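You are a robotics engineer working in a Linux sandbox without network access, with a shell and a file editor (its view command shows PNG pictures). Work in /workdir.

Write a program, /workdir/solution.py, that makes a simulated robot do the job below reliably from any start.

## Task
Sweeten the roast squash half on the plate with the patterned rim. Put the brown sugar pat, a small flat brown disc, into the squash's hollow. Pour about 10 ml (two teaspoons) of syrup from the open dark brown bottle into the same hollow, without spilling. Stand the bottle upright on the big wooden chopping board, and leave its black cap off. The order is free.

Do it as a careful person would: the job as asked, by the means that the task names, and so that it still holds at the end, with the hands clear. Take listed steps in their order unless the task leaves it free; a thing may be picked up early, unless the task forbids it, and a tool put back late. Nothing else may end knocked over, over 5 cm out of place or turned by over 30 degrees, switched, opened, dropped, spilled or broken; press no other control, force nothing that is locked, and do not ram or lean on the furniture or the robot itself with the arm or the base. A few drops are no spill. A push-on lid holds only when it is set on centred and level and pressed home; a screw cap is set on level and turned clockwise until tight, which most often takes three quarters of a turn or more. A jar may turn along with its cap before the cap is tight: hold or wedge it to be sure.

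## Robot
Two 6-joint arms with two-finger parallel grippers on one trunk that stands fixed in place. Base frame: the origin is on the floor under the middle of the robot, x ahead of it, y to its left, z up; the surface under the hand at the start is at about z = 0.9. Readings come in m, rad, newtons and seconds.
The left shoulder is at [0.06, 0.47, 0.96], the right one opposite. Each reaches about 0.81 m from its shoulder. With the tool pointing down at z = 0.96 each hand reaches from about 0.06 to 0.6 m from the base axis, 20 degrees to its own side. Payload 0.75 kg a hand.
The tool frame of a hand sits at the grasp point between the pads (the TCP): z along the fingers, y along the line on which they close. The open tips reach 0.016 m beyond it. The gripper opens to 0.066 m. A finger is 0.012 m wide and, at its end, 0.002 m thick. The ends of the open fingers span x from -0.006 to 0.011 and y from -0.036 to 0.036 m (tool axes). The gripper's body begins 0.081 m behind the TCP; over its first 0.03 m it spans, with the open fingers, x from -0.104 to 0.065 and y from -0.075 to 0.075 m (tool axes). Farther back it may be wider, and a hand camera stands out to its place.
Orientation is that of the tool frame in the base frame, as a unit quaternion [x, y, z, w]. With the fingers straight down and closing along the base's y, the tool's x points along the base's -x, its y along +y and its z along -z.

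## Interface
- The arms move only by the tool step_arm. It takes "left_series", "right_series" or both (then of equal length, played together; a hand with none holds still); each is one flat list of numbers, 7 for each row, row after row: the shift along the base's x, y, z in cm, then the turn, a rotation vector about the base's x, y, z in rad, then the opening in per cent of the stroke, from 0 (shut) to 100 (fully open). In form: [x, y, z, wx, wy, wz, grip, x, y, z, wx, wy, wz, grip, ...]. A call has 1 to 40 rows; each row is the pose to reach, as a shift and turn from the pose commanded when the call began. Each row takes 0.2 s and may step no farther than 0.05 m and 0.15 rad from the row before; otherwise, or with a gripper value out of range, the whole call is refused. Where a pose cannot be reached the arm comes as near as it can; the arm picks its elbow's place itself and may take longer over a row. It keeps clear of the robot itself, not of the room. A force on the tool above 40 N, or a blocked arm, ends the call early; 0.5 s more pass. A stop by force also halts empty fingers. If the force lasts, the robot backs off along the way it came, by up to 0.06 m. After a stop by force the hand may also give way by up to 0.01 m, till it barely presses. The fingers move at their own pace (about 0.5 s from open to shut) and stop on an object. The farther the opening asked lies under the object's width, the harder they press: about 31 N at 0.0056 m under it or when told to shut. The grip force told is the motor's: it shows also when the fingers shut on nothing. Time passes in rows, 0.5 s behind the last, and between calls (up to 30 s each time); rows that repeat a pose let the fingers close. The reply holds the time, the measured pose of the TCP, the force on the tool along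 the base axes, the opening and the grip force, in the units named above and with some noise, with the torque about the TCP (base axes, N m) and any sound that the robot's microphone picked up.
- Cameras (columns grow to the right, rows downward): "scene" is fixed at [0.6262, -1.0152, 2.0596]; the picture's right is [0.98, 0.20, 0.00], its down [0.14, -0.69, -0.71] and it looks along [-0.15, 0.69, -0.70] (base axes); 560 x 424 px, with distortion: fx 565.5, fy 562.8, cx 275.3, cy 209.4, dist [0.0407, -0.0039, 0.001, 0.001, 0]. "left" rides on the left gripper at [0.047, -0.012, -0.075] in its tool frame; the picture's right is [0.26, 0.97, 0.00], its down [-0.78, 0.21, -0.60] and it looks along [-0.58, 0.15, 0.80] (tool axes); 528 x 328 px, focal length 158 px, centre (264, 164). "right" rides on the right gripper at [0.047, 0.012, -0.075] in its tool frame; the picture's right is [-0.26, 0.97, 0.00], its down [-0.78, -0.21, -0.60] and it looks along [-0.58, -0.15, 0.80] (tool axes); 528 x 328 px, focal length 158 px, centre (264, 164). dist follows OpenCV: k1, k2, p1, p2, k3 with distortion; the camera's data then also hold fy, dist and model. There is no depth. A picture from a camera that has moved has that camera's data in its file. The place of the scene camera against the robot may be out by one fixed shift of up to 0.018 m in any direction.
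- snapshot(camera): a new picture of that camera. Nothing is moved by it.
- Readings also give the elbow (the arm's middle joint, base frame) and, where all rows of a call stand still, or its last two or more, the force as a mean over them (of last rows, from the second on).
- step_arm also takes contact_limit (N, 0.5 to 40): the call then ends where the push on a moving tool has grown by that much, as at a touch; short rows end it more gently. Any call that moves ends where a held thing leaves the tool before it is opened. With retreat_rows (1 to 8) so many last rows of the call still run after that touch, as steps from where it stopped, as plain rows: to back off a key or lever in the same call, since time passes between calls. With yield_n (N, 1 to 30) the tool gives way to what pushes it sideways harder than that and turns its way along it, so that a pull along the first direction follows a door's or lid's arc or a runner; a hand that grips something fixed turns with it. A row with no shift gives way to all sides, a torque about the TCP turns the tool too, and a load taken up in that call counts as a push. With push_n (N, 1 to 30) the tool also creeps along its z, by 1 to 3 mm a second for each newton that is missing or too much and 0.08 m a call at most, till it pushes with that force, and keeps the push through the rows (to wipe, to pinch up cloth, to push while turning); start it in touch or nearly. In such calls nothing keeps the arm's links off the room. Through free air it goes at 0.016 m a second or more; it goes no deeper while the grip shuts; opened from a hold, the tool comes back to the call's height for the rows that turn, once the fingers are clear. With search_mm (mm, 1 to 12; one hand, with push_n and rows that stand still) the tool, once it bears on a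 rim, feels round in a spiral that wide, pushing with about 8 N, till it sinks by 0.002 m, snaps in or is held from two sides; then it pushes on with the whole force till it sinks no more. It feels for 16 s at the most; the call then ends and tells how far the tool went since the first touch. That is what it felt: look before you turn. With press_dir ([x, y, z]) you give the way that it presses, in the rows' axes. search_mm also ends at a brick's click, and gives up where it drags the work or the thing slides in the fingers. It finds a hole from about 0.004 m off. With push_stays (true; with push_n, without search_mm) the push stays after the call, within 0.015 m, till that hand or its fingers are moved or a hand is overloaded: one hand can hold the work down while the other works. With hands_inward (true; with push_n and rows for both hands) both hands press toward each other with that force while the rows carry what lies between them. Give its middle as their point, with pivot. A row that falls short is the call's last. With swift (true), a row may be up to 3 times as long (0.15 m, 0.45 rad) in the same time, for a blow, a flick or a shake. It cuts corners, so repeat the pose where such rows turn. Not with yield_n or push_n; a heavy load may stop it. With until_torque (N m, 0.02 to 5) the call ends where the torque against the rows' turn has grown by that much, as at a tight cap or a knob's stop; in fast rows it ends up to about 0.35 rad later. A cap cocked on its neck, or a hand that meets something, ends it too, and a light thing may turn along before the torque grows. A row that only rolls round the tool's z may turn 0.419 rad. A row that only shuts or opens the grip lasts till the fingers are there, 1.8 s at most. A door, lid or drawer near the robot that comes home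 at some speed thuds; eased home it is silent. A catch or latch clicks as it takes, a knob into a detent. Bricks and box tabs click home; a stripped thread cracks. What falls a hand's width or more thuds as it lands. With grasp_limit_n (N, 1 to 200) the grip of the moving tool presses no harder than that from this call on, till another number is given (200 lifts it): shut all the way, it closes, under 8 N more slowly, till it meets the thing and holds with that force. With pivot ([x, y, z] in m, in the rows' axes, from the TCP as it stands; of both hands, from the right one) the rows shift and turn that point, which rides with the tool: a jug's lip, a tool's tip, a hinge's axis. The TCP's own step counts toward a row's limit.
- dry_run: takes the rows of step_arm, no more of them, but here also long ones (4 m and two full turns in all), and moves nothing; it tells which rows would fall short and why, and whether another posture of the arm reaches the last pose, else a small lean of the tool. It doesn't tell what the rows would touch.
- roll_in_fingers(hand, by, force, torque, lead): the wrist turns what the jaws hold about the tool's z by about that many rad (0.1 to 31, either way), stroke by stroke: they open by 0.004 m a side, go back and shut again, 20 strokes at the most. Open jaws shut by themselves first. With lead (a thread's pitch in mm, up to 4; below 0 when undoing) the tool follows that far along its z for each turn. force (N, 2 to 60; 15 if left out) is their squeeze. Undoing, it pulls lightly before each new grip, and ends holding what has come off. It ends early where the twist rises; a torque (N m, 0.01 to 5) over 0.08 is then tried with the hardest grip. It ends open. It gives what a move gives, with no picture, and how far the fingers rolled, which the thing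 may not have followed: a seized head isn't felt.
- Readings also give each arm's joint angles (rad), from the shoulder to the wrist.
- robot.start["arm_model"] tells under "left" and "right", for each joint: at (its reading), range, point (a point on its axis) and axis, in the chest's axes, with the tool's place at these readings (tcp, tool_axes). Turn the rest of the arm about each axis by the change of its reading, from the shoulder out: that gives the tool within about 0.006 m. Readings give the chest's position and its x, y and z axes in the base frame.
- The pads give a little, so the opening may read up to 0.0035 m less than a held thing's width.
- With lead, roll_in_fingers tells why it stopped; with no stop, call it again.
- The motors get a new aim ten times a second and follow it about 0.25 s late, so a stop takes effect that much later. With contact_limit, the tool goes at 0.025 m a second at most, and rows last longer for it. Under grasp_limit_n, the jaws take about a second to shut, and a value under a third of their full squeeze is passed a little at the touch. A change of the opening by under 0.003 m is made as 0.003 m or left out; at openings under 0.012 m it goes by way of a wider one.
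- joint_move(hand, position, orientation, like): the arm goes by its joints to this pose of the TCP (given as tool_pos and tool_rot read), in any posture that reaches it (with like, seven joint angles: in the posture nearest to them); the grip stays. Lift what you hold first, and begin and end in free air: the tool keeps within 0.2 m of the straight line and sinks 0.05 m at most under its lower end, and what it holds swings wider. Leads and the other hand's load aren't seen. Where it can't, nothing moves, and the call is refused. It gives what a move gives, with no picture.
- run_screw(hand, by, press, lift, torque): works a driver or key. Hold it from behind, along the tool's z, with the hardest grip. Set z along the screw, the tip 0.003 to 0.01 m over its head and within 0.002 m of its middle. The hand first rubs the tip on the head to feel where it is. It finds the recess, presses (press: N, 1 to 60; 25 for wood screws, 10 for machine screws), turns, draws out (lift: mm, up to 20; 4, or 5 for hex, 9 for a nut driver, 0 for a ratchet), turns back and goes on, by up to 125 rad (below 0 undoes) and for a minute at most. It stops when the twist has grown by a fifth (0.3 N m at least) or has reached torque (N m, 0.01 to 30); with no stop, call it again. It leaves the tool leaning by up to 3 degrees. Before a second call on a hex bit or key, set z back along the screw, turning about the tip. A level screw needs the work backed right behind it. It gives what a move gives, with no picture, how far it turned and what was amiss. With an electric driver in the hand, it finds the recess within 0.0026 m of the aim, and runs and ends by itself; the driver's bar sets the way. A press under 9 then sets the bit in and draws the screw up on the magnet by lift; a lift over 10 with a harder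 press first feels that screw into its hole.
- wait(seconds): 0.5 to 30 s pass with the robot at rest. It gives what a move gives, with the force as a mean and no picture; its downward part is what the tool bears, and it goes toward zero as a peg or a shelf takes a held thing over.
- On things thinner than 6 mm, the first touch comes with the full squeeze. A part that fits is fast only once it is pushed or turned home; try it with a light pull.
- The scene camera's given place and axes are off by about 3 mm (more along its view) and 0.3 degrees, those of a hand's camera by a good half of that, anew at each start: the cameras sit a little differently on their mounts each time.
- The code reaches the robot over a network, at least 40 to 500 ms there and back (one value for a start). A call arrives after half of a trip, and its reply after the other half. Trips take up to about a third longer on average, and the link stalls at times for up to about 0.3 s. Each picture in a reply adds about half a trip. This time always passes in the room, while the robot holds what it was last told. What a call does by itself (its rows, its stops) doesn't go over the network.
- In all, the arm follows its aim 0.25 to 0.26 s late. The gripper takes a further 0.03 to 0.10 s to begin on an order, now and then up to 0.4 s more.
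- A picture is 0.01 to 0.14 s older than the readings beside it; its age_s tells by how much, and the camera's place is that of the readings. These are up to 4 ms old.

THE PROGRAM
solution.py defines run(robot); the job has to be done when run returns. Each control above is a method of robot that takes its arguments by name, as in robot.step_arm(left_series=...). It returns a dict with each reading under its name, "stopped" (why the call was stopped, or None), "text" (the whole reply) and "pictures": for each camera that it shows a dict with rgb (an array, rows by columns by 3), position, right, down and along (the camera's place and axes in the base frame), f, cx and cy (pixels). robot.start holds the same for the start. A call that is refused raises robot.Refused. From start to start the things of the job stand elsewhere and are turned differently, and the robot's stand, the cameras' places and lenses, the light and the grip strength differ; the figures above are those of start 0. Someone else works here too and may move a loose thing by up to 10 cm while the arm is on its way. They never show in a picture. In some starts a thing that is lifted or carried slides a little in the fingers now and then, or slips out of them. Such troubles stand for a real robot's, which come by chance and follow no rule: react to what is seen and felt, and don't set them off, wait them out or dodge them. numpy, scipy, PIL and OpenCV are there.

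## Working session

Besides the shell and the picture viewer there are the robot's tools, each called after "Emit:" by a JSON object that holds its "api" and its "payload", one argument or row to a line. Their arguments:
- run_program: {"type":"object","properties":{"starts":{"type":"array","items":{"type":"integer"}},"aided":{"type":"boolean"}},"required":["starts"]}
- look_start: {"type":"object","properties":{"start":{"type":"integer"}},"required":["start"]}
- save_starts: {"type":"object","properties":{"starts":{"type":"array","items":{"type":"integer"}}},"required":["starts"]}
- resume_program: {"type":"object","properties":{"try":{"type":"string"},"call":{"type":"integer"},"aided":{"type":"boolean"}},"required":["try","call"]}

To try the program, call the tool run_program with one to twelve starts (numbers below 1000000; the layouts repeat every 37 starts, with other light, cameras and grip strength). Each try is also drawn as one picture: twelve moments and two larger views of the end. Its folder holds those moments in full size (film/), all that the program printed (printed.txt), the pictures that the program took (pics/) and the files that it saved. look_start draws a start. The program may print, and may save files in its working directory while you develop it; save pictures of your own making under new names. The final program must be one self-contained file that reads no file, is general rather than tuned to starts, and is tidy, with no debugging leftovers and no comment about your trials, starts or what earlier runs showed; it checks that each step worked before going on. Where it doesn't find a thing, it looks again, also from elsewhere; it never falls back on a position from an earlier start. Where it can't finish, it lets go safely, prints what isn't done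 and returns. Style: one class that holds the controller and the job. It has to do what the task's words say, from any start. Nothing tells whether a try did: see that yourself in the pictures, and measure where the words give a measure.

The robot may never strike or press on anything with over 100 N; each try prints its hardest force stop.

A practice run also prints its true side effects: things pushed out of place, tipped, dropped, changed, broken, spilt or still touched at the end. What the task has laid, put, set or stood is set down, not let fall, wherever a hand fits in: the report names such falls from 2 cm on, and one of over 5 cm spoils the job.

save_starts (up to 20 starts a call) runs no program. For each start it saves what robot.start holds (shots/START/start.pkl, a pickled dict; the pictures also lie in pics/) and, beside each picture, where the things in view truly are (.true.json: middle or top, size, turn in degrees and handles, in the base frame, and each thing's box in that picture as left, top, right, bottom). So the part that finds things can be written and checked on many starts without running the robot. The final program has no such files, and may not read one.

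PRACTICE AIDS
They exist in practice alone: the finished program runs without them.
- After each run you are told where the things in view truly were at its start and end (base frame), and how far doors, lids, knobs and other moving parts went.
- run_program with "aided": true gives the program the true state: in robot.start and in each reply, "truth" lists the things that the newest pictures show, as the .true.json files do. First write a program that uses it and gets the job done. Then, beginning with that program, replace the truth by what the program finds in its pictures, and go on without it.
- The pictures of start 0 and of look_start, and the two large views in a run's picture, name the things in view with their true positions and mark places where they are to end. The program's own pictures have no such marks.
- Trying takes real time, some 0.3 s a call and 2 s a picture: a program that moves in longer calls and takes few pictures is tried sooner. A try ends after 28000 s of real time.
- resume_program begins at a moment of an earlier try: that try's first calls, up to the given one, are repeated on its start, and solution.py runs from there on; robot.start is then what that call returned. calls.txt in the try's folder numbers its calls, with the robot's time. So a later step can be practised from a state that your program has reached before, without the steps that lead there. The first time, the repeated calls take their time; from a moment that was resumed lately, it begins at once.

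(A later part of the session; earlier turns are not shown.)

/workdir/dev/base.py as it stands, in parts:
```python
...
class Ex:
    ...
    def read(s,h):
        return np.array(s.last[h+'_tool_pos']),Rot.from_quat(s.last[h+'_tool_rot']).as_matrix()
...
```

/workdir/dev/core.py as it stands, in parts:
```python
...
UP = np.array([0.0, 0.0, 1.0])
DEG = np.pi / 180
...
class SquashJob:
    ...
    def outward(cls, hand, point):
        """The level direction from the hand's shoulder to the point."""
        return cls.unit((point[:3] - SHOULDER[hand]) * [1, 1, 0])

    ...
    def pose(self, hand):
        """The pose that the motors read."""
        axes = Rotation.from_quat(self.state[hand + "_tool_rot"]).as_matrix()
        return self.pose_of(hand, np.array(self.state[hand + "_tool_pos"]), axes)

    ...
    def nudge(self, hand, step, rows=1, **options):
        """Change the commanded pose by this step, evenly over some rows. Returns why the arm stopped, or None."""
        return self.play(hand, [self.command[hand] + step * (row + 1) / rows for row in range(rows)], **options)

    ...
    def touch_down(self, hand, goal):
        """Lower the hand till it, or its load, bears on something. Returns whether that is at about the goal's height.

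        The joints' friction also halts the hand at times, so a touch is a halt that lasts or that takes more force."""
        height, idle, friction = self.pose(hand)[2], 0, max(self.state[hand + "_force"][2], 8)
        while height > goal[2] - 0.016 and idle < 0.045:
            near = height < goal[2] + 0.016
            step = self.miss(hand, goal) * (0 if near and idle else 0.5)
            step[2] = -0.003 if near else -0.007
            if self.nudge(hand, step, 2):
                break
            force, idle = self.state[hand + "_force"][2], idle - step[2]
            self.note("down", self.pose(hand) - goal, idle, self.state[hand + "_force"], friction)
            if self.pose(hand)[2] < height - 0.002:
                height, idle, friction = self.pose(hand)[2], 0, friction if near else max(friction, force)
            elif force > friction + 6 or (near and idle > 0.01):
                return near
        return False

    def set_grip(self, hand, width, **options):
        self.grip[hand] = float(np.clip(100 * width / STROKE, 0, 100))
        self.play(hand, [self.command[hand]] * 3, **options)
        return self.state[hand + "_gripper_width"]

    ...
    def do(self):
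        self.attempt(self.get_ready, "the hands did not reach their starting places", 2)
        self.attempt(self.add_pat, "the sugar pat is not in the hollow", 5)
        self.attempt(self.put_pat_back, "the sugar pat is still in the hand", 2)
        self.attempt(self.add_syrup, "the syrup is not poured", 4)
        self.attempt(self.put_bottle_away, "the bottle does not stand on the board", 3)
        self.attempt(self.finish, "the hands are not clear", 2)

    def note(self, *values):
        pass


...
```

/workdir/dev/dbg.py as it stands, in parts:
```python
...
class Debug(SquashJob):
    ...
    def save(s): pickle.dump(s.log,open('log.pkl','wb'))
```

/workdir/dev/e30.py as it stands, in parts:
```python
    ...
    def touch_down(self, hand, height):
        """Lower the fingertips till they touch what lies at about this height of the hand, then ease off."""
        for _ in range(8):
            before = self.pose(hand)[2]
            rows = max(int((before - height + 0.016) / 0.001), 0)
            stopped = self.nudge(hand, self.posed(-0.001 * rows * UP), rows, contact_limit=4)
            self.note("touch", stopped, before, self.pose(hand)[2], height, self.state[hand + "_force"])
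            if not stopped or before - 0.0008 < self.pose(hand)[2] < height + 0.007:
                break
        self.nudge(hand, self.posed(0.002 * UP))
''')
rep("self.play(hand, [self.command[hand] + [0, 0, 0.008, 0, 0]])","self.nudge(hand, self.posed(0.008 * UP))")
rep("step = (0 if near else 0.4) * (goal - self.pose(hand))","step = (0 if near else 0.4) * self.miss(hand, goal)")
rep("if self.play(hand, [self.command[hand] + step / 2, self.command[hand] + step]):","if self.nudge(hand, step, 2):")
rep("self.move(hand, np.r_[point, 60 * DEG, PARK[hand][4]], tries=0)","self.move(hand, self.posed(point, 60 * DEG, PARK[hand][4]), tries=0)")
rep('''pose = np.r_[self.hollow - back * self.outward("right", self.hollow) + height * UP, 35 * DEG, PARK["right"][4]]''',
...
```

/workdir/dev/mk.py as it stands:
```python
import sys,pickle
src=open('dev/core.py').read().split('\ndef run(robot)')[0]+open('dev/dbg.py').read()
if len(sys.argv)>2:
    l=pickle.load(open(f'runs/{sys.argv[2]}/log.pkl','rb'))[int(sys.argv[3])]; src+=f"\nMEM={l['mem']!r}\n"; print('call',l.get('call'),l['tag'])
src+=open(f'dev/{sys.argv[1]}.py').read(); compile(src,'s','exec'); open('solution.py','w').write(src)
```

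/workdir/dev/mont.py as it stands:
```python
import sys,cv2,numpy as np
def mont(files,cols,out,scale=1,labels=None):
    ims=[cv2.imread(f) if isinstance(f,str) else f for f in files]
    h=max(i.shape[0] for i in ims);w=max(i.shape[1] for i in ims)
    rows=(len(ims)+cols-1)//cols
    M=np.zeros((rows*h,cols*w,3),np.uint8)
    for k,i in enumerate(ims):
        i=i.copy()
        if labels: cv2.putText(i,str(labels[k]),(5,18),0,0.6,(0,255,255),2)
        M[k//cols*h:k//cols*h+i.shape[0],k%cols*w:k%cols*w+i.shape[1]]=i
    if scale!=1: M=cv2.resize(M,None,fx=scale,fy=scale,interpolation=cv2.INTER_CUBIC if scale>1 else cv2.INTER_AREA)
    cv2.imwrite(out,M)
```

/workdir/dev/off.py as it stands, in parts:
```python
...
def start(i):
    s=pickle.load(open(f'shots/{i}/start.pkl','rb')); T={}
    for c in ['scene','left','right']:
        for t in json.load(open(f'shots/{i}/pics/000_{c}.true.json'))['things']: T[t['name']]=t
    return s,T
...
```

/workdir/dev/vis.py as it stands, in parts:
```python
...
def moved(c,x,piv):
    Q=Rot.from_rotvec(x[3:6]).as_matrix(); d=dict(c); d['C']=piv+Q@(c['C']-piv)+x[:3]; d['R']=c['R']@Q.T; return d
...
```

View /workdir/dev/m0.png

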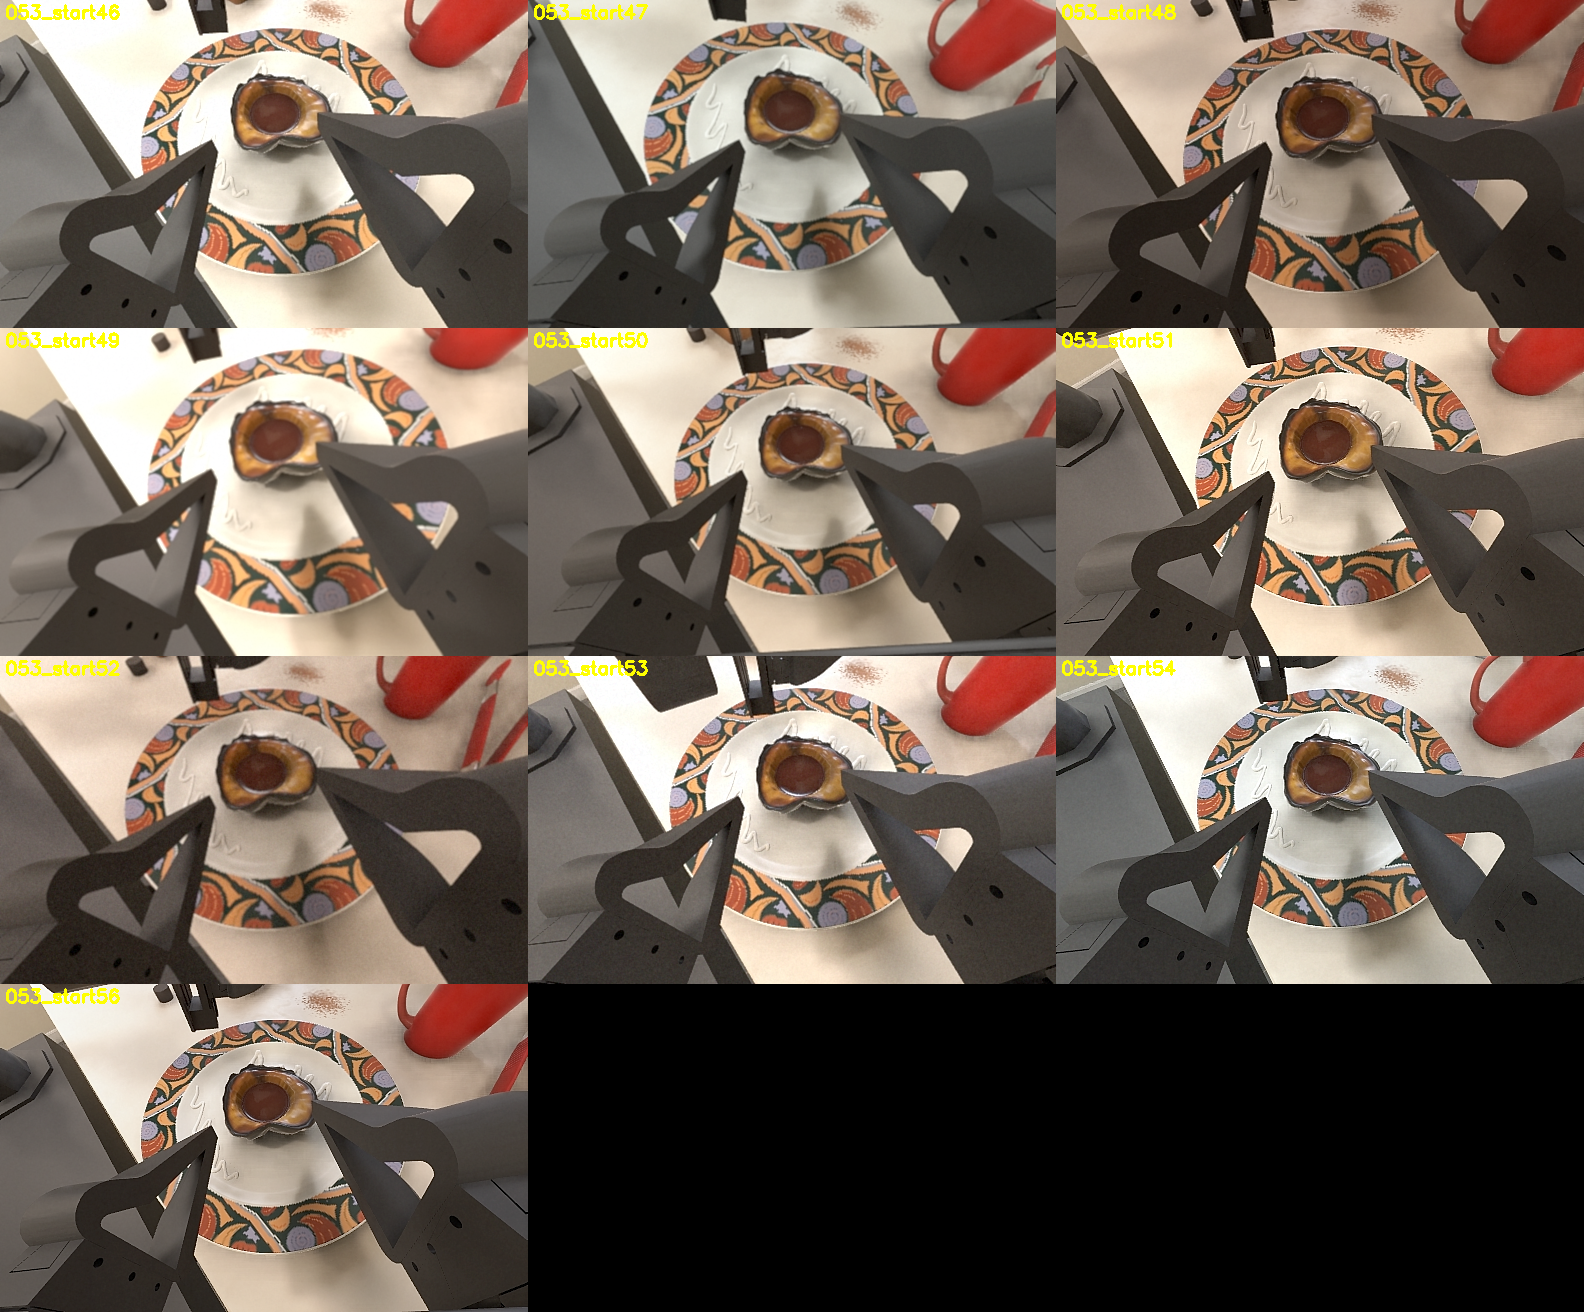

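```bash
cd /workdir && head -40 runs/053_start50/notes.txt | cut -c1-200; sed -n 8,26p runs/053_start50/moves.txt | cut -c1-200; cat dev/show.py; cat dev/off.py
```

```text
[4.9 c4 p3] plate scene [ 0.4177 -0.0409  0.8946] 0.8958 215
[11.5 c6 p4] plate right [ 0.4099 -0.0526  0.8992] 0.9758 161
[11.5 c6 p4] hollow [ 0.4155 -0.0545  0.9248] 0.7292 35 0.0006 38 48
[16.4 c8 p5] pat 0 [ 0.4858 -0.2657  0.9   ] 0.0134
[18.0 c10 p6] pat 1 [ 0.486  -0.2663  0.9   ] 0.0007
[22.9 c16 p7] pat 2 [ 0.4857 -0.2674  0.9   ] 0.0011
[24.3 c17 p7] down [-0.0056 -0.0021  0.0165  0.0046 -0.0004  0.0017] 0.003 [-11.7, -6.0, -1.3] 8
[25.4 c18 p7] down [-0.0034 -0.0013  0.0171 -0.0051  0.001  -0.0017] 0.006 [-2.7, -2.6, 3.1] 8
[26.5 c19 p7] down [-0.0022 -0.0003  0.0172 -0.0114 -0.0003 -0.0004] 0.009 [2.1, -0.4, 6.9] 8
[27.5 c20 p7] down [-0.0014 -0.0002  0.0151 -0.0134 -0.0008 -0.0005] 0.012 [3.0, 0.0, 5.4] 8
[28.4 c22 p8] straddle 0.0041 0.0018 0.0011 [-3.2, -0.5, 0.6]
[29.6 c24 p9] straddle 0.0037 0.0019 0.0004 [-11.8, -5.2, -1.5]
[30.7 c26 p10] straddle 0.0008 0.0013 0.0006 [-14.5, -6.2, -3.0]
[34.6 c27 p10] shut 0.0 6.2
[34.6 c27 p10] TROUBLE add_pat ['the fingers missed the sugar pat']
[54.2 c38 p11] plate right [ 0.4147 -0.0542  0.901 ] 0.9829 172
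[54.2 c38 p11] hollow [ 0.4152 -0.0553  0.925 ] 0.6875 33 -0.0002 35 48
[54.2 c38 p11] patspot 1.1144
[66.3 c45 p13] pat 0 [ 0.4857 -0.2654  0.9   ] 0.0133
[67.9 c47 p14] pat 1 [ 0.4856 -0.2664  0.9   ] 0.001
[69.9 c49 p15] pat 2 [ 0.486  -0.2672  0.9   ] 0.0009
[71.3 c50 p15] down [-0.0032 -0.001   0.0123 -0.0047 -0.0007 -0.0021] 0.007 [3.1, 0.8, 5.8] 8
[72.4 c51 p15] down [-0.0027 -0.0006  0.0095 -0.0046  0.0013 -0.0044] 0.003 [1.2, -0.2, 6.1] 8
[73.5 c52 p15] down [-0.003  -0.0006  0.0025  0.0115 -0.0043 -0.0016] 0.003 [-8.7, -3.9, 1.7] 8
[74.6 c53 p15] down [-0.0025 -0.0003  0.0022  0.0077 -0.0061 -0.002 ] 0.003 [-9.8, -4.3, 6.3] 8
[75.8 c54 p15] down [-0.001   0.0003  0.0022  0.0016 -0.0068 -0.0026] 0.006 [0.4, -0.4, 7.0] 8
[76.8 c55 p15] down [-0.0005  0.0005  0.002  -0.0026 -0.0065 -0.0012] 0.009 [1.3, 0.7, 18.2] 8
[77.7 c57 p16] straddle 0.0003 0.0001 0.0006 [-13.9, -6.6, -0.1]
[81.2 c58 p16] shut 0.018 4.5
[87.1 c62 p17] heldpat 0.0014 -0.0004 0.8 12
[91.8 c66 p18] plate right [ 0.4086 -0.0521  0.9014] 0.8837 76
[91.8 c66 p18] hollow [ 0.4091 -0.0537  0.9253] 1.0 19 -0.0008 26 26
[91.8 c66 p18] lay [ 0.4091 -0.0537  0.9203] [-0.0061  0.0016  0.0003]
[107.8 c77 p20] plate right [ 0.4132 -0.0559  0.8994] 0.9713 169
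[107.8 c77 p20] hollow [ 0.4148 -0.054   0.925 ] 0.8542 41 0.0013 33 48
[107.8 c77 p20] hollow [ 0.4148 -0.0539  0.925 ] 0.875 42 0.0013 33 48
[107.8 c78 p21] plate right [ 0.4145 -0.0543  0.901 ] 0.9885 172
[107.8 c78 p21] hollow [ 0.4149 -0.0542  0.9251] 0.8542 41 0.0014 33 48
[107.8 c78 p21] hollow [ 0.4149 -0.0542  0.9251] 0.8333 40 0.0014 33 48
[107.8 c79 p22] plate right [ 0.4146 -0.0543  0.9011] 0.9828 171
13 21.1 step_arm r nudge 1 [ 0.476 -0.274  0.93 ] [6.8, 1.7, 3.1] [0.41 0.26 1.7  0.09 0.95 2.89] 0.042 
14 22.0 step_arm r nudge 1 [ 0.474 -0.274  0.929] [-0.3, 0.0, -1.5] [0.41 0.26 1.7  0.09 0.96 2.88] 0.042 
15 22.9 step_arm r nudge 1 [ 0.473 -0.275  0.93 ] [-9.5, -5.0, -5.7] [0.41 0.26 1.7  0.09 0.97 2.88] 0.042 
17 24.3 step_arm r nudge 2 [ 0.475 -0.274  0.931] [-11.7, -6.0, -1.3] [0.41 0.26 1.7  0.09 0.96 2.88] 0.042 
18 25.4 step_arm r nudge 2 [ 0.477 -0.273  0.932] [-2.7, -2.6, 3.1] [0.41 0.26 1.69 0.09 0.95 2.88] 0.042 
19 26.5 step_arm r nudge 2 [ 0.478 -0.272  0.932] [2.1, -0.4, 6.9] [0.41 0.26 1.69 0.09 0.94 2.88] 0.042 
20 27.5 step_arm r nudge 2 [ 0.479 -0.272  0.93 ] [3.0, 0.0, 5.4] [0.41 0.26 1.7  0.09 0.93 2.88] 0.042 
21 28.4 step_arm r nudge 1 [ 0.478 -0.272  0.929] [-3.2, -0.5, 0.6] [0.41 0.26 1.7  0.09 0.94 2.88] 0.042 
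23 29.6 step_arm r nudge 1 [ 0.478 -0.272  0.93 ] [-11.8, -5.2, -1.5] [0.41 0.26 1.69 0.09 0.94 2.88] 0.042 
25 30.7 step_arm r nudge 1 [ 0.482 -0.27   0.93 ] [-14.5, -6.2, -3.0] [0.41 0.27 1.68 0.09 0.94 2.88] 0.042 
27 34.6 step_arm r set_grip 3 [ 0.483 -0.27   0.93 ] [-3.3, -1.7, 2.6] [0.41 0.27 1.67 0.09 0.94 2.88] 0.0 
28 36.5 step_arm r set_grip 3 [ 0.482 -0.27   0.93 ] [-0.2, -0.5, -1.2] [0.41 0.27 1.67 0.09 0.94 2.88] 0.03 
29 38.0 step_arm r move 4 [ 0.451 -0.285  0.96 ] [14.2, 7.9, -1.1] [0.41 0.14 1.76 0.09 1.01 2.88] 0.03 
30 38.9 step_arm r nudge 1 [ 0.447 -0.287  0.968] [15.2, 5.7, 0.6] [0.41 0.12 1.76 0.09 1.03 2.88] 0.03 
31 41.4 step_arm r move 9 [ 0.362 -0.328  1.133] [1.4, 2.2, -7.5] [ 0.39 -0.22  1.59  0.08  1.54  2.91] 0.03 
32 43.2 step_arm r move 6 [ 0.298 -0.4    1.138] [7.5, 2.9, 9.6] [ 0.28 -0.63  1.93  0.01  1.39  2.97] 0.03 
33 45.5 step_arm r set_grip 3 [ 0.298 -0.4    1.138] [0.6, -2.6, -0.9] [ 0.28 -0.63  1.93  0.    1.39  2.97] 0.066 
34 46.8 step_arm l set_grip 3 [0.352 0.47  1.194] [2.6, -0.9, 0.3] [ 0.   -0.65  1.88 -0.    1.11  0.  ] 0.066 
35 48.1 step_arm l set_grip 3 [0.352 0.47  1.194] [2.8, -0.6, 0.6] [ 0.   -0.65  1.88 -0.    1.11  0.  ] 0.066 
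import sys; sys.path.insert(0,'dev')
from mont import *
import pickle,glob
# usage: show.py cols scale RUN:ids RUN:ids ...
ims=[];lab=[]
for a in sys.argv[3:]:
    r,_,ids=a.partition(':'); L=pickle.load(open(glob.glob(f'runs/{r}*')[0]+'/log.pkl','rb')) if not glob.glob(f'runs/{r}') else pickle.load(open(f'runs/{r}/log.pkl','rb'))
    sel=[]
    for t in (ids.split(',') if ids else [f'0-{len(L)-1}']):
        if t[0].isdigit():
            lo,_,hi=t.partition('-'); sel+=list(range(int(lo),int(hi or lo)+1))
        else: sel+=[i for i,l in enumerate(L) if t in l['tag']]
    for i in sel:
        if i<len(L): ims.append(np.ascontiguousarray(L[i]['pic']['rgb'][:,:,::-1])); lab.append(r.split('start')[-1]+':'+L[i]['tag'])
h=min(i.shape[0] for i in ims)
ims=[i if i.shape[0]==h else cv2.resize(i,None,fx=h/i.shape[0],fy=h/i.shape[0],interpolation=cv2.INTER_AREA) for i in ims]
mont(ims,int(sys.argv[1]),'dev/m0.png',scale=float(sys.argv[2]),labels=lab)
import sys,pickle,json,os,time; sys.path.insert(0,'dev')
from types import SimpleNamespace
import numpy as np, cv2
from mont import mont
from vis import draw
import core
from core import *
np.set_printoptions(suppress=True,linewidth=200)
def start(i):
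    s=pickle.load(open(f'shots/{i}/start.pkl','rb')); T={}
    for c in ['scene','left','right']:
        for t in json.load(open(f'shots/{i}/pics/000_{c}.true.json'))['things']: T[t['name']]=t
    return s,T
def job(i):
    s,T=start(i); J=SquashJob(SimpleNamespace(start=s))
    for h in('left','right'): J.calibrate_lens(J.view(h,s['pictures'][h]))
    return J,s,T
def foot(t): return np.r_[t['centre'][:2],t['foot_top_z'][0]]
def logview(J,l):
    J.state=l['last']; return J.view(l['cam'],l['pic'])
def crop(im,uv,k,w=200):
    c=((uv.max(0)+uv.min(0))/2*k).astype(int); p=cv2.copyMakeBorder(im,w,w,w,w,0); c=np.clip(c,0,[im.shape[1],im.shape[0]]); return p[c[1]:c[1]+2*w,c[0]:c[0]+2*w]
def pr(*a): print('    ',*[x if isinstance(x,str) else np.round(x,4) for x in a])
def tr(l,name):
    for t in l['truth'] or []:
        if t['name']==name: return t
def loadlog(run): return pickle.load(open(f'runs/{run}/log.pkl','rb'))
def restore(J,l):
    for k,v in pickle.loads(l['mem']).items():
        if k!='tag': setattr(J,k,v)
    return logview(J,l)
```

```bash
cd /workdir && cat > dev/dn.py <<'E'
import glob,re,sys
for r in sorted(sum([glob.glob(f'runs/{a}_*') for a in sys.argv[1:]],[])):
    seqs=[];cur=[]
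    for l in open(r+'/notes.txt'):
        m=re.match(r'\[.*?\] down \[(.*?)\] (\S+) \[(.*?)\] (\S+)',l)
        if m:
            v=[float(x) for x in m[1].split()]; f=[float(x) for x in m[3].split(',')]
            cur.append(f"{v[2]*1000:.1f}/{float(m[2])*1000:.0f}/{f[2]:.0f}")
        elif cur: seqs.append(cur); cur=[]
    for s in seqs: print(r[5:],' '.join(s[-8:]))
E
python3 dev/dn.py 041 052 053
```

```text
041_start17 11.9/7/7 8.5/3/7 5.6/3/8 2.6/3/8 2.2/3/20
041_start17 30.6/7/3 24.6/7/4 18.1/7/4 13.2/7/5 13.1/3/8 12.9/6/8 12.7/9/9 12.6/12/10
041_start37 12.0/7/8 8.8/3/8 4.9/3/7 2.8/3/8 1.5/3/20
041_start37 10.4/7/4 7.8/3/5 4.8/3/4 2.1/3/3 2.0/3/5 2.1/6/7 2.1/9/8 1.9/12/9
041_start38 12.1/7/9 8.5/3/8 5.3/3/8 1.8/3/6 1.3/3/20
041_start38 1.6/3/-2 -0.2/3/4 -0.4/6/6 -0.6/9/7 -0.6/3/8 -0.7/6/9 -0.7/9/10 -0.8/12/10
041_start39 13.9/7/4 11.8/3/5 9.4/3/8 6.8/3/7 4.0/3/8 1.1/3/8 0.7/3/14
041_start39 10.6/3/5 8.3/3/4 5.7/3/6 1.7/3/5 0.4/3/5 0.5/6/6 0.5/9/8 0.4/12/9
041_start40 16.9/7/6 10.1/7/7 7.2/3/9 5.1/3/8 1.9/3/12 1.7/3/27
041_start40 8.5/3/4 6.0/3/5 2.9/3/5 0.1/3/4 0.0/3/8 -0.1/6/8 -0.5/9/9 -0.6/12/11
041_start41 14.4/7/4 11.8/3/7 8.9/3/6 6.6/3/7 4.2/3/7 1.7/3/8 0.3/3/15
041_start41 23.8/7/2 19.0/14/3 12.1/7/4 9.4/3/4 8.3/3/3 8.3/6/6 8.5/9/6 8.4/12/10
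052_start41 11.5/7/7 8.7/3/8 5.6/3/7 2.2/3/6 0.3/3/10 0.1/6/20 0.1/3/28
052_start41 17.7/7/5 10.6/7/4 6.1/3/3 3.9/3/4 3.4/3/6 3.5/6/8 3.5/9/9 3.3/12/10
052_start42 12.1/7/7 8.7/3/7 6.1/3/7 2.0/3/6 1.7/3/14 1.6/6/21
052_start42 12.4/3/5 9.9/3/4 6.1/3/5 3.4/3/5 2.9/3/6 2.9/6/7 2.6/9/8 2.5/12/9
052_start43 11.8/7/7 8.2/3/8 5.6/3/8 2.9/3/10 2.8/3/21
052_start43 30.6/7/5 26.7/7/5 19.7/7/5 12.5/7/5 11.2/3/6 11.0/6/10 10.9/9/9 10.6/12/10
052_start44 10.9/7/5 8.6/3/6 5.6/3/5 3.2/3/6 2.6/3/18
052_start44 6.6/3/1 4.8/3/3 4.6/6/6 4.4/9/7 4.1/3/9 4.0/6/10 4.0/9/9 4.0/12/10
052_start45 11.9/7/8 9.0/3/7 6.1/3/6 4.6/3/9 4.4/6/23
052_start45 7.4/3/6 4.3/3/5 0.9/3/4 -2.3/3/5 -2.5/3/6 -2.7/6/7 -2.8/9/7 -3.1/12/8
052_start55 10.2/7/4 5.8/3/3 4.6/3/7 3.4/6/9 3.1/3/14
052_start55 23.6/7/0 22.6/14/4 16.0/21/3 10.1/3/0 9.0/3/1 8.9/6/3 8.9/9/5 8.8/12/6
053_start46 12.1/7/7 8.6/3/8 6.1/3/7 2.7/3/12 2.6/3/19
053_start46 6.2/3/5 4.0/3/4 2.5/3/5 -1.4/6/4 -1.5/3/4 -1.6/6/7 -1.9/9/7 -1.7/12/9
053_start47 9.8/7/4 6.8/3/3 6.3/3/10 5.8/6/13 5.6/9/17
053_start47 8.1/3/4 2.9/3/2 1.4/3/3 -1.3/6/4 -1.5/3/5 -1.7/6/7 -1.7/9/8 -1.8/12/9
053_start48 12.6/7/7 9.2/3/7 6.4/3/8 3.1/3/7 1.8/3/14 1.7/6/23
053_start48 10.3/3/4 6.7/6/4 4.2/3/4 1.6/3/5 1.5/3/3 1.7/6/7 1.6/9/9 1.3/12/12
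053_start49 12.4/7/8 8.2/3/7 6.7/3/6 4.3/6/8 1.2/3/8 -1.0/3/14 -1.0/3/24
053_start49 5.2/3/6 2.7/3/5 -0.2/3/5 -3.6/3/4 -4.3/3/6 -5.0/6/8 -5.2/9/9 -5.2/12/11
053_start50 16.5/3/-1 17.1/6/3 17.2/9/7 15.1/12/5
053_start50 12.3/7/6 9.5/3/6 2.5/3/2 2.2/3/6 2.2/6/7 2.0/9/18
053_start50 4.8/3/3 4.9/6/5 4.7/9/8 4.2/12/8 4.0/3/9 3.9/6/11 3.8/9/13 3.6/12/14
053_start51 12.3/7/7 9.5/3/7 6.0/3/8 3.0/3/13 2.8/3/20
053_start51 15.6/7/5 13.3/3/4 9.2/3/4 4.4/3/-1 3.4/3/3 3.3/6/5 3.0/9/7 2.9/12/7
053_start52 11.7/7/8 8.8/3/9 6.2/3/8 3.1/3/8 0.6/3/12 0.4/3/23
053_start52 30.2/7/4 22.9/7/5 16.1/7/5 10.9/7/5 10.6/3/4 10.4/6/7 10.1/9/9 9.9/12/11
053_start53 15.9/7/4 9.3/14/5 7.2/3/6 4.4/3/5 2.5/3/11 2.3/6/18 2.3/3/19
053_start53 22.0/21/4 13.0/7/-1 11.9/3/3 10.4/6/5 10.2/3/6 10.1/6/9 10.1/9/9 10.1/12/10
053_start54 18.2/7/7 11.8/14/7 8.0/3/5 5.4/3/6 2.4/3/8 2.2/3/16
053_start54 24.9/7/2 24.2/14/1 19.3/21/-1 13.7/7/2 12.7/3/5 12.6/6/3 12.4/9/8 12.2/12/9
053_start56 12.6/7/8 9.2/3/9 4.8/3/4 2.3/3/6 0.8/3/18
053_start56 11.9/7/5 8.6/3/4 5.2/3/5 2.5/3/4 1.8/3/6 1.5/6/7 1.2/9/9 1.3/12/9
```

```bash
cd /workdir && cat > dev/jump.py <<'E'
import glob,pickle,sys,numpy as np
for r in sorted(sum([glob.glob(f'runs/{a}_*') for a in sys.argv[1:]],[])):
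    try: L=pickle.load(open(r+'/log.pkl','rb'))
    except Exception as e: continue
    seen={}; out=[]
    for l in L:
        names=[t['name'] for t in l['truth'] or []]
        for t in l['truth'] or []:
            n=t['name']
            if names.count(n)>1 or n in('cinnamon stick','whole nutmeg') or 'centre' not in t: continue
            c=np.array(t['centre'])
            held=(n=='brown sugar pat' and l['last']['right_gripper_width']<0.03) or (n=='maple syrup bottle' and l['last']['left_gripper_width']<0.06)
            if held: seen.pop(n,None); continue
            if n in seen and np.linalg.norm(c-seen[n])>0.012: out.append((n,l['tag'],np.round(c-seen[n],3).tolist()))
            seen[n]=c
    if out: print(r,out[:4])
E
python3 dev/jump.py 03[0-9] 04[0-9] 05[0-9] | cut -c1-300; ls runs | grep -c .; ls runs | sed 's/.*start//' | sort -n | uniq | tr '\n' ' '
```

```text
105
0 1 2 3 4 5 6 7 8 9 10 11 12 13 14 15 16 17 18 19 37 38 39 40 41 42 43 44 45 46 47 48 49 50 51 52 53 54 55 56 
```

```bash
cd /workdir && python3 - <<'E'
s=open('dev/core.py').read()
old=s[s.index("            if self.nudge(hand, step, 2):\n"):s.index("    def set_grip")]
new='''            before = self.pose(hand)[2]
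            if self.nudge(hand, step, 2):
                break
            now, force, idle = self.pose(hand)[2], self.state[hand + "_force"][2], idle - step[2]
            self.note("down", self.pose(hand) - goal, idle, self.state[hand + "_force"], friction)
            if now < height - 0.002:
                height, idle, friction = now, 0, friction if near else max(friction, force)
            elif force > friction + 6 or (near and idle > 0.01 and now > before - 0.001):
                return near
        return False

'''
s=s.replace(old,new)
open('dev/core.py','w').write(s)
E
cat > dev/pert.py <<'E'

class Pert(Debug):
    """Sightings are offset till a given look, as if the thing had stood there and was then moved."""
    def __init__(s, robot):
        super().__init__(robot)
        s.rng=np.random.default_rng(int(abs(robot.start['left_tool_pos'][0])*1e4))
        s.left={'pat':s.rng.integers(1,4),'bottle':s.rng.integers(1,3),'plate':1}
        s.off={}
        s.note('PERT',[str(s.left)])
    def shifted(s,what,view,near,span,f):
        if s.left[what]<=0: return f(view,near,span)
        true=f(view,near-s.off.get(what,0),span)
        if true is None: return None
        if what not in s.off:
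            hand='left' if what=='bottle' else 'right'
            out=s.outward(hand,true); a=s.rng.uniform(100,260)*DEG if what!='plate' else s.rng.uniform(0,6.28)
            if what=='pat': a=s.rng.uniform(170,290)*DEG
            s.off[what]=0.1*(np.cos(a)*out+np.sin(a)*np.cross(UP,out))
            s.note('PERT',what,s.off[what])
        s.left[what]-=1
        return true+s.off[what]
    def find_pat(s,view,near,span): return s.shifted('pat',view,near,span,super().find_pat)
    def find_bottle(s,view,near,span): return s.shifted('bottle',view,near,span,super().find_bottle)
    def find_plate(s,view,near,span,*a):
        if a: return super().find_plate(view,near,span,*a)
        return s.shifted('plate',view,near,span,super().find_plate)
def run(robot):
    e=Pert(robot)
    try: e.do()
    finally: e.save()
E
python3 dev/mk.py pert
```

```text
(no output)
```

Emit:
{"api": "run_program", "payload": {
  "starts": [74,75,76,77,78,79],
  "aided": true
}}

```text
start 74: the program ran to its end; ended at 313 s after 219 calls; force stops 0; side effects: none; picture: runs/054_start74/film.png
truly, at the start (base frame, m): brown sugar pat middle [0.281, -0.401, 0.905], turned -172.0 degrees; squash top [0.41, -0.1, 0.919], turned -90.0 degrees; maple syrup bottle middle [0.435, 0.129, 0.975], turned -25.0 degrees; roast squash half middle [0.406, -0.107, 0.927], turned -90.0 degrees; butcher block board middle [0.774, 0.433, 0.919], turned -90.0 degrees; patterned plate middle [0.41, -0.1, 0.913], turned -90.0 degrees; syrup bottle cap middle [0.45, 0.25, 0.909], turned -90.0 degrees; steel vanilla cup middle [0.615, 0.182, 0.953], turned -90.0 degrees; mug middle [0.66, -0.16, 0.947], turned 110.0 degrees
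truly, at the end (base frame, m): squash top [0.409, -0.101, 0.919], turned -88.0 degrees; maple syrup bottle middle [0.707, 0.486, 1.013], turned 20.0 degrees; roast squash half middle [0.405, -0.108, 0.927], turned -88.0 degrees; butcher block board middle [0.774, 0.433, 0.919], turned -90.0 degrees; spice grater middle [0.576, 0.525, 0.947], turned -93.0 degrees; syrup bottle cap middle [0.45, 0.25, 0.909], turned -90.0 degrees; cinnamon stick middle [0.603, 0.337, 0.942], turned -148.0 degrees; patterned plate middle [0.41, -0.1, 0.913], turned -90.0 degrees
truly, parts that move: top baking cabinet drawer slides from 0 (shut) to 475 (open) mm: 0 at the start, 0 to 0 on the way, 0 at the end; second baking cabinet drawer slides from 0 (shut) to 475 (open) mm: 0 at the start, 0 to 0 on the way, 0 at the end; dial turns from 0 (shut) to 355 (open) degrees: 0 at the start, 0 to 0 on the way, 0 at the end; mill crank turns from 0 (shut) to 360 (open) degrees: 0 at the start, 0 to 0 on the way, 0 at the end; pepper mill plunger slides from 0 (shut) to 16 (open) mm: -0 at the start, -0 to -0 on the way, -0 at the end; mill hatch turns from 0 (shut) to 40 (open) degrees: 0 at the start, 0 to 0 on the way, 0 at the end

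start 75: the program ran to its end; ended at 273 s after 178 calls; force stops 0; side effects: none; picture: runs/054_start75/film.png
truly, at the start (base frame, m): brown sugar pat middle [0.285, -0.331, 0.905], turned -13.0 degrees; squash top [0.41, -0.1, 0.919], turned -90.0 degrees; maple syrup bottle middle [0.35, 0.217, 0.975], turned 178.0 degrees; roast squash half middle [0.406, -0.107, 0.927], turned -90.0 degrees; butcher block board middle [0.774, 0.433, 0.919], turned -90.0 degrees; patterned plate middle [0.41, -0.1, 0.913], turned -90.0 degrees; syrup bottle cap middle [0.45, 0.25, 0.909], turned -90.0 degrees; steel vanilla cup middle [0.615, 0.182, 0.953], turned -90.0 degrees; mug middle [0.66, -0.16, 0.947], turned 110.0 degrees
truly, at the end (base frame, m): squash top [0.41, -0.1, 0.919], turned -90.0 degrees; maple syrup bottle middle [0.716, 0.454, 1.013], turned -144.0 degrees; roast squash half middle [0.406, -0.107, 0.927], turned -90.0 degrees; butcher block board middle [0.774, 0.433, 0.919], turned -90.0 degrees; spice grater middle [0.577, 0.525, 0.947], turned -93.0 degrees; syrup bottle cap middle [0.45, 0.25, 0.909], turned -90.0 degrees; cinnamon stick middle [0.603, 0.337, 0.942], turned -148.0 degrees; patterned plate middle [0.41, -0.1, 0.913], turned -90.0 degrees; top baking cabinet drawer middle [0.477, -0.47, 0.779], slid to 0.0 (shut 0.0, open 0.475)
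truly, parts that move: top baking cabinet drawer slides from 0 (shut) to 475 (open) mm: 0 at the start, 0 to 0 on the way, 0 at the end; second baking cabinet drawer slides from 0 (shut) to 475 (open) mm: 0 at the start, 0 to 0 on the way, 0 at the end; dial turns from 0 (shut) to 355 (open) degrees: 0 at the start, 0 to 0 on the way, 0 at the end; kitchen scale tare button slides from 0 (shut) to 2 (open) mm: -0 at the start, -0 to -0 on the way, -0 at the end; mill crank turns from 0 (shut) to 360 (open) degrees: 0 at the start, 0 to 0 on the way, 0 at the end; pepper mill plunger slides from 0 (shut) to 16 (open) mm: -0 at the start, -0 to -0 on the way, -0 at the end

start 76: the program ran to its end; ended at 284 s after 189 calls; force stops 0; side effects: syrup bottle is still touched; picture: runs/054_start76/film.png
truly, at the start (base frame, m): brown sugar pat middle [0.28, -0.336, 0.905], turned 69.0 degrees; squash top [0.41, -0.05, 0.919], turned -90.0 degrees; maple syrup bottle middle [0.484, 0.22, 0.975], turned -1.0 degrees; roast squash half middle [0.406, -0.057, 0.927], turned -90.0 degrees; butcher block board middle [0.774, 0.483, 0.919], turned -90.0 degrees; patterned plate middle [0.41, -0.05, 0.913], turned -90.0 degrees; syrup bottle cap middle [0.45, 0.3, 0.909], turned -90.0 degrees; steel vanilla cup middle [0.615, 0.232, 0.953], turned -90.0 degrees; cinnamon stick middle [0.603, 0.387, 0.942], turned -148.0 degrees; mug middle [0.66, -0.11, 0.947], turned 110.0 degrees
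truly, at the end (base frame, m): squash top [0.407, -0.05, 0.919], turned -89.0 degrees; maple syrup bottle middle [0.419, 0.253, 1.133], turned -10.0 degrees; roast squash half middle [0.403, -0.058, 0.927], turned -89.0 degrees; butcher block board middle [0.774, 0.483, 0.919], turned -90.0 degrees; syrup bottle cap middle [0.45, 0.3, 0.909], turned -90.0 degrees; steel vanilla cup middle [0.615, 0.232, 0.953], turned -90.0 degrees; cinnamon stick middle [0.603, 0.387, 0.942], turned -148.0 degrees; tasting spoon middle [0.73, 0.228, 0.945], turned 3.0 degrees; patterned plate middle [0.41, -0.05, 0.913], turned -90.0 degrees; top baking cabinet drawer middle [0.477, -0.42, 0.779], slid to 0.0 (shut 0.0, open 0.475); spice grater middle [0.576, 0.575, 0.947], turned -93.0 degrees; steel peppercorn cup middle [0.805, 0.11, 0.923], turned -90.0 degrees; whole nutmeg middle [0.843, 0.225, 0.949], turned -82.0 degrees
truly, parts that move: top baking cabinet drawer slides from 0 (shut) to 475 (open) mm: 0 at the start, 0 to 0 on the way, 0 at the end; dial turns from 0 (shut) to 355 (open) degrees: 0 at the start, 0 to 0 on the way, 0 at the end; mill crank turns from 0 (shut) to 360 (open) degrees: 0 at the start, 0 to 0 on the way, 0 at the end
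Not done: the bottle does not stand on the board (the bottle slipped in the fingers).
Not done: the hands are not clear (the bottle slipped in the fingers).

start 77: the program ran to its end; ended at 348 s after 205 calls; force stops 0; side effects: syrup bottle is still touched; picture: runs/054_start77/film.png
truly, at the start (base frame, m): brown sugar pat middle [0.259, -0.376, 0.905], turned -138.0 degrees; squash top [0.41, -0.15, 0.919], turned -90.0 degrees; maple syrup bottle middle [0.378, 0.108, 0.975], turned 90.0 degrees; roast squash half middle [0.406, -0.157, 0.927], turned -90.0 degrees; butcher block board middle [0.782, 0.398, 0.919], turned 85.0 degrees; patterned plate middle [0.41, -0.15, 0.913], turned -90.0 degrees; syrup bottle cap middle [0.45, 0.2, 0.909], turned -90.0 degrees; sign card middle [0.595, 0.271, 0.938], turned 84.0 degrees; pepper mill plunger middle [0.587, 0.428, 1.13], slid to -0.0 (shut 0.0, open 0.016)
truly, at the end (base frame, m): squash top [0.408, -0.151, 0.919], turned -88.0 degrees; maple syrup bottle middle [0.344, 0.15, 1.134], turned 95.0 degrees; roast squash half middle [0.405, -0.158, 0.927], turned -88.0 degrees; butcher block board middle [0.782, 0.398, 0.919], turned 85.0 degrees; syrup bottle cap middle [0.45, 0.2, 0.909], turned -90.0 degrees; sign card middle [0.595, 0.271, 0.938], turned 84.0 degrees; patterned plate middle [0.41, -0.15, 0.913], turned -90.0 degrees; pepper mill plunger middle [0.587, 0.428, 1.13], slid to -0.0 (shut 0.0, open 0.016); pepper mill barrel middle [0.587, 0.428, 1.064], turned 85.0 degrees; mill crank middle [0.628, 0.394, 1.061], turned to 0.0 degrees (shut 0.0, open 360.0); steel pepper mill middle [0.587, 0.428, 0.982], turned 85.0 degrees; mill hatch middle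 [0.65, 0.399, 1.016], turned to 0.0 degrees (shut 0.0, open 40.0); top baking cabinet drawer middle [0.477, -0.52, 0.779], slid to 0.0 (shut 0.0, open 0.475); chrome crank mill middle [0.647, 0.423, 0.995], turned 7.0 degrees
truly, parts that move: pepper mill plunger slides from 0 (shut) to 16 (open) mm: -0 at the start, -0 to -0 on the way, -0 at the end; mill crank turns from 0 (shut) to 360 (open) degrees: 0 at the start, 0 to 0 on the way, 0 at the end; mill hatch turns from 0 (shut) to 40 (open) degrees: 0 at the start, 0 to 0 on the way, 0 at the end; top baking cabinet drawer slides from 0 (shut) to 475 (open) mm: 0 at the start, 0 to 0 on the way, 0 at the end; second baking cabinet drawer slides from 0 (shut) to 475 (open) mm: 0 at the start, 0 to 0 on the way, 0 at the end; dial turns from 0 (shut) to 355 (open) degrees: 0 at the start, 0 to 0 on the way, 0 at the end; kitchen scale tare button slides from 0 (shut) to 2 (open) mm: -0 at the start, -0 to -0 on the way, -0 at the end; kettle switch turns from 0 (shut) to 14 (open) degrees: 0 at the start, 0 to 0 on the way, 0 at the end
Not done: the bottle does not stand on the board (the bottle slipped in the fingers).
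Not done: the hands are not clear (the bottle slipped in the fingers).

start 78: the program ran to its end; ended at 310 s after 205 calls; force stops 0; side effects: none; picture: runs/054_start78/film.png
truly, at the start (base frame, m): brown sugar pat middle [0.359, -0.332, 0.905], turned 38.0 degrees; squash top [0.41, -0.15, 0.919], turned -90.0 degrees; maple syrup bottle middle [0.44, 0.113, 0.975], turned -136.0 degrees; roast squash half middle [0.406, -0.157, 0.927], turned -90.0 degrees; butcher block board middle [0.774, 0.383, 0.919], turned -90.0 degrees; patterned plate middle [0.41, -0.15, 0.913], turned -90.0 degrees; syrup bottle cap middle [0.45, 0.2, 0.909], turned -90.0 degrees; steel vanilla cup middle [0.615, 0.132, 0.953], turned -90.0 degrees; cinnamon stick middle [0.603, 0.287, 0.942], turned -148.0 degrees
truly, at the end (base frame, m): squash top [0.408, -0.149, 0.919], turned -91.0 degrees; maple syrup bottle middle [0.704, 0.4, 1.013], turned -104.0 degrees; roast squash half middle [0.404, -0.156, 0.927], turned -91.0 degrees; butcher block board middle [0.774, 0.383, 0.919], turned -90.0 degrees; spice grater middle [0.576, 0.476, 0.947], turned -95.0 degrees; patterned plate middle [0.41, -0.15, 0.913], turned -90.0 degrees; cinnamon stick middle [0.603, 0.287, 0.942], turned -148.0 degrees; syrup bottle cap middle [0.45, 0.2, 0.909], turned -90.0 degrees; top baking cabinet drawer middle [0.477, -0.52, 0.779], slid to 0.0 (shut 0.0, open 0.475)
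truly, parts that move: top baking cabinet drawer slides from 0 (shut) to 475 (open) mm: 0 at the start, 0 to 0 on the way, 0 at the end; second baking cabinet drawer slides from 0 (shut) to 475 (open) mm: 0 at the start, 0 to 0 on the way, 0 at the end; dial turns from 0 (shut) to 355 (open) degrees: 0 at the start, 0 to 0 on the way, 0 at the end; kitchen scale tare button slides from 0 (shut) to 2 (open) mm: -0 at the start, -0 to -0 on the way, -0 at the end; mill hatch turns from 0 (shut) to 40 (open) degrees: 0 at the start, 0 to 0 on the way, 0 at the end; mill crank turns from 0 (shut) to 360 (open) degrees: 0 at the start, 0 to 0 on the way, 0 at the end; pepper mill plunger slides from 0 (shut) to 16 (open) mm: -0 at the start, -0 to -0 on the way, -0 at the end

start 79: the program ran to its end; ended at 279 s after 208 calls; force stops 0; side effects: none; picture: runs/054_start79/film.png
truly, at the start (base frame, m): brown sugar pat middle [0.446, -0.347, 0.905], turned -149.0 degrees; squash top [0.41, -0.05, 0.919], turned -90.0 degrees; maple syrup bottle middle [0.455, 0.193, 0.975], turned 116.0 degrees; roast squash half middle [0.406, -0.057, 0.927], turned -90.0 degrees; butcher block board middle [0.739, 0.483, 0.919], turned 91.0 degrees; patterned plate middle [0.41, -0.05, 0.913], turned -90.0 degrees; syrup bottle cap middle [0.45, 0.3, 0.909], turned -90.0 degrees; sign card middle [0.566, 0.338, 0.938], turned 90.0 degrees; pepper mill plunger middle [0.542, 0.493, 1.13], slid to -0.0 (shut 0.0, open 0.016); pepper mill barrel middle [0.542, 0.493, 1.064], turned 91.0 degrees; mill crank middle [0.587, 0.463, 1.061], turned to 0.0 degrees (shut 0.0, open 360.0); steel pepper mill middle [0.542, 0.493, 0.982], turned 91.0 degrees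; mill hatch middle [0.607, 0.471, 1.016], turned to 0.0 degrees (shut 0.0, open 40.0); mug middle [0.66, -0.11, 0.947], turned 110.0 degrees
truly, at the end (base frame, m): squash top [0.408, -0.053, 0.919], turned -89.0 degrees; maple syrup bottle middle [0.669, 0.299, 1.013], turned 135.0 degrees; roast squash half middle [0.405, -0.06, 0.927], turned -89.0 degrees; butcher block board middle [0.739, 0.483, 0.919], turned 91.0 degrees; pepper mill plunger middle [0.542, 0.493, 1.13], slid to -0.0 (shut 0.0, open 0.016); pepper mill barrel middle [0.542, 0.493, 1.064], turned 91.0 degrees; mill crank middle [0.587, 0.463, 1.061], turned to 0.0 degrees (shut 0.0, open 360.0); steel pepper mill middle [0.542, 0.493, 0.982], turned 91.0 degrees; mill hatch middle [0.607, 0.471, 1.016], turned to 0.0 degrees (shut 0.0, open 40.0); chrome crank mill middle [0.602, 0.495, 0.995], turned 13.0 degrees; syrup bottle cap middle [0.45, 0.3, 0.909], turned -90.0 degrees; sign card middle [0.566, 0.338, 0.938], turned 90.0 degrees; cinnamon stick middle [0.543, 0.741, 0.942], turned 85.0 degrees; cinnamon stick middle [0.562, 0.738, 0.942], turned 90.0 degrees; cinnamon stick middle [0.581, 0.736, 0.942], turned 95.0 degrees; patterned plate middle [0.41, -0.05, 0.913], turned -90.0 degrees
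truly, parts that move: pepper mill plunger slides from 0 (shut) to 16 (open) mm: -0 at the start, -0 to -0 on the way, -0 at the end; mill crank turns from 0 (shut) to 360 (open) degrees: 0 at the start, 0 to 0 on the way, 0 at the end; mill hatch turns from 0 (shut) to 40 (open) degrees: 0 at the start, 0 to 0 on the way, 0 at the end; top baking cabinet drawer slides from 0 (shut) to 475 (open) mm: 0 at the start, 0 to 0 on the way, 0 at the end; second baking cabinet drawer slides from 0 (shut) to 475 (open) mm: 0 at the start, 0 to 0 on the way, 0 at the end; dial turns from 0 (shut) to 355 (open) degrees: 0 at the start, 0 to 0 on the way, 0 at the end; kitchen scale tare button slides from 0 (shut) to 2 (open) mm: -0 at the start, -0 to -0 on the way, -0 at the end
```

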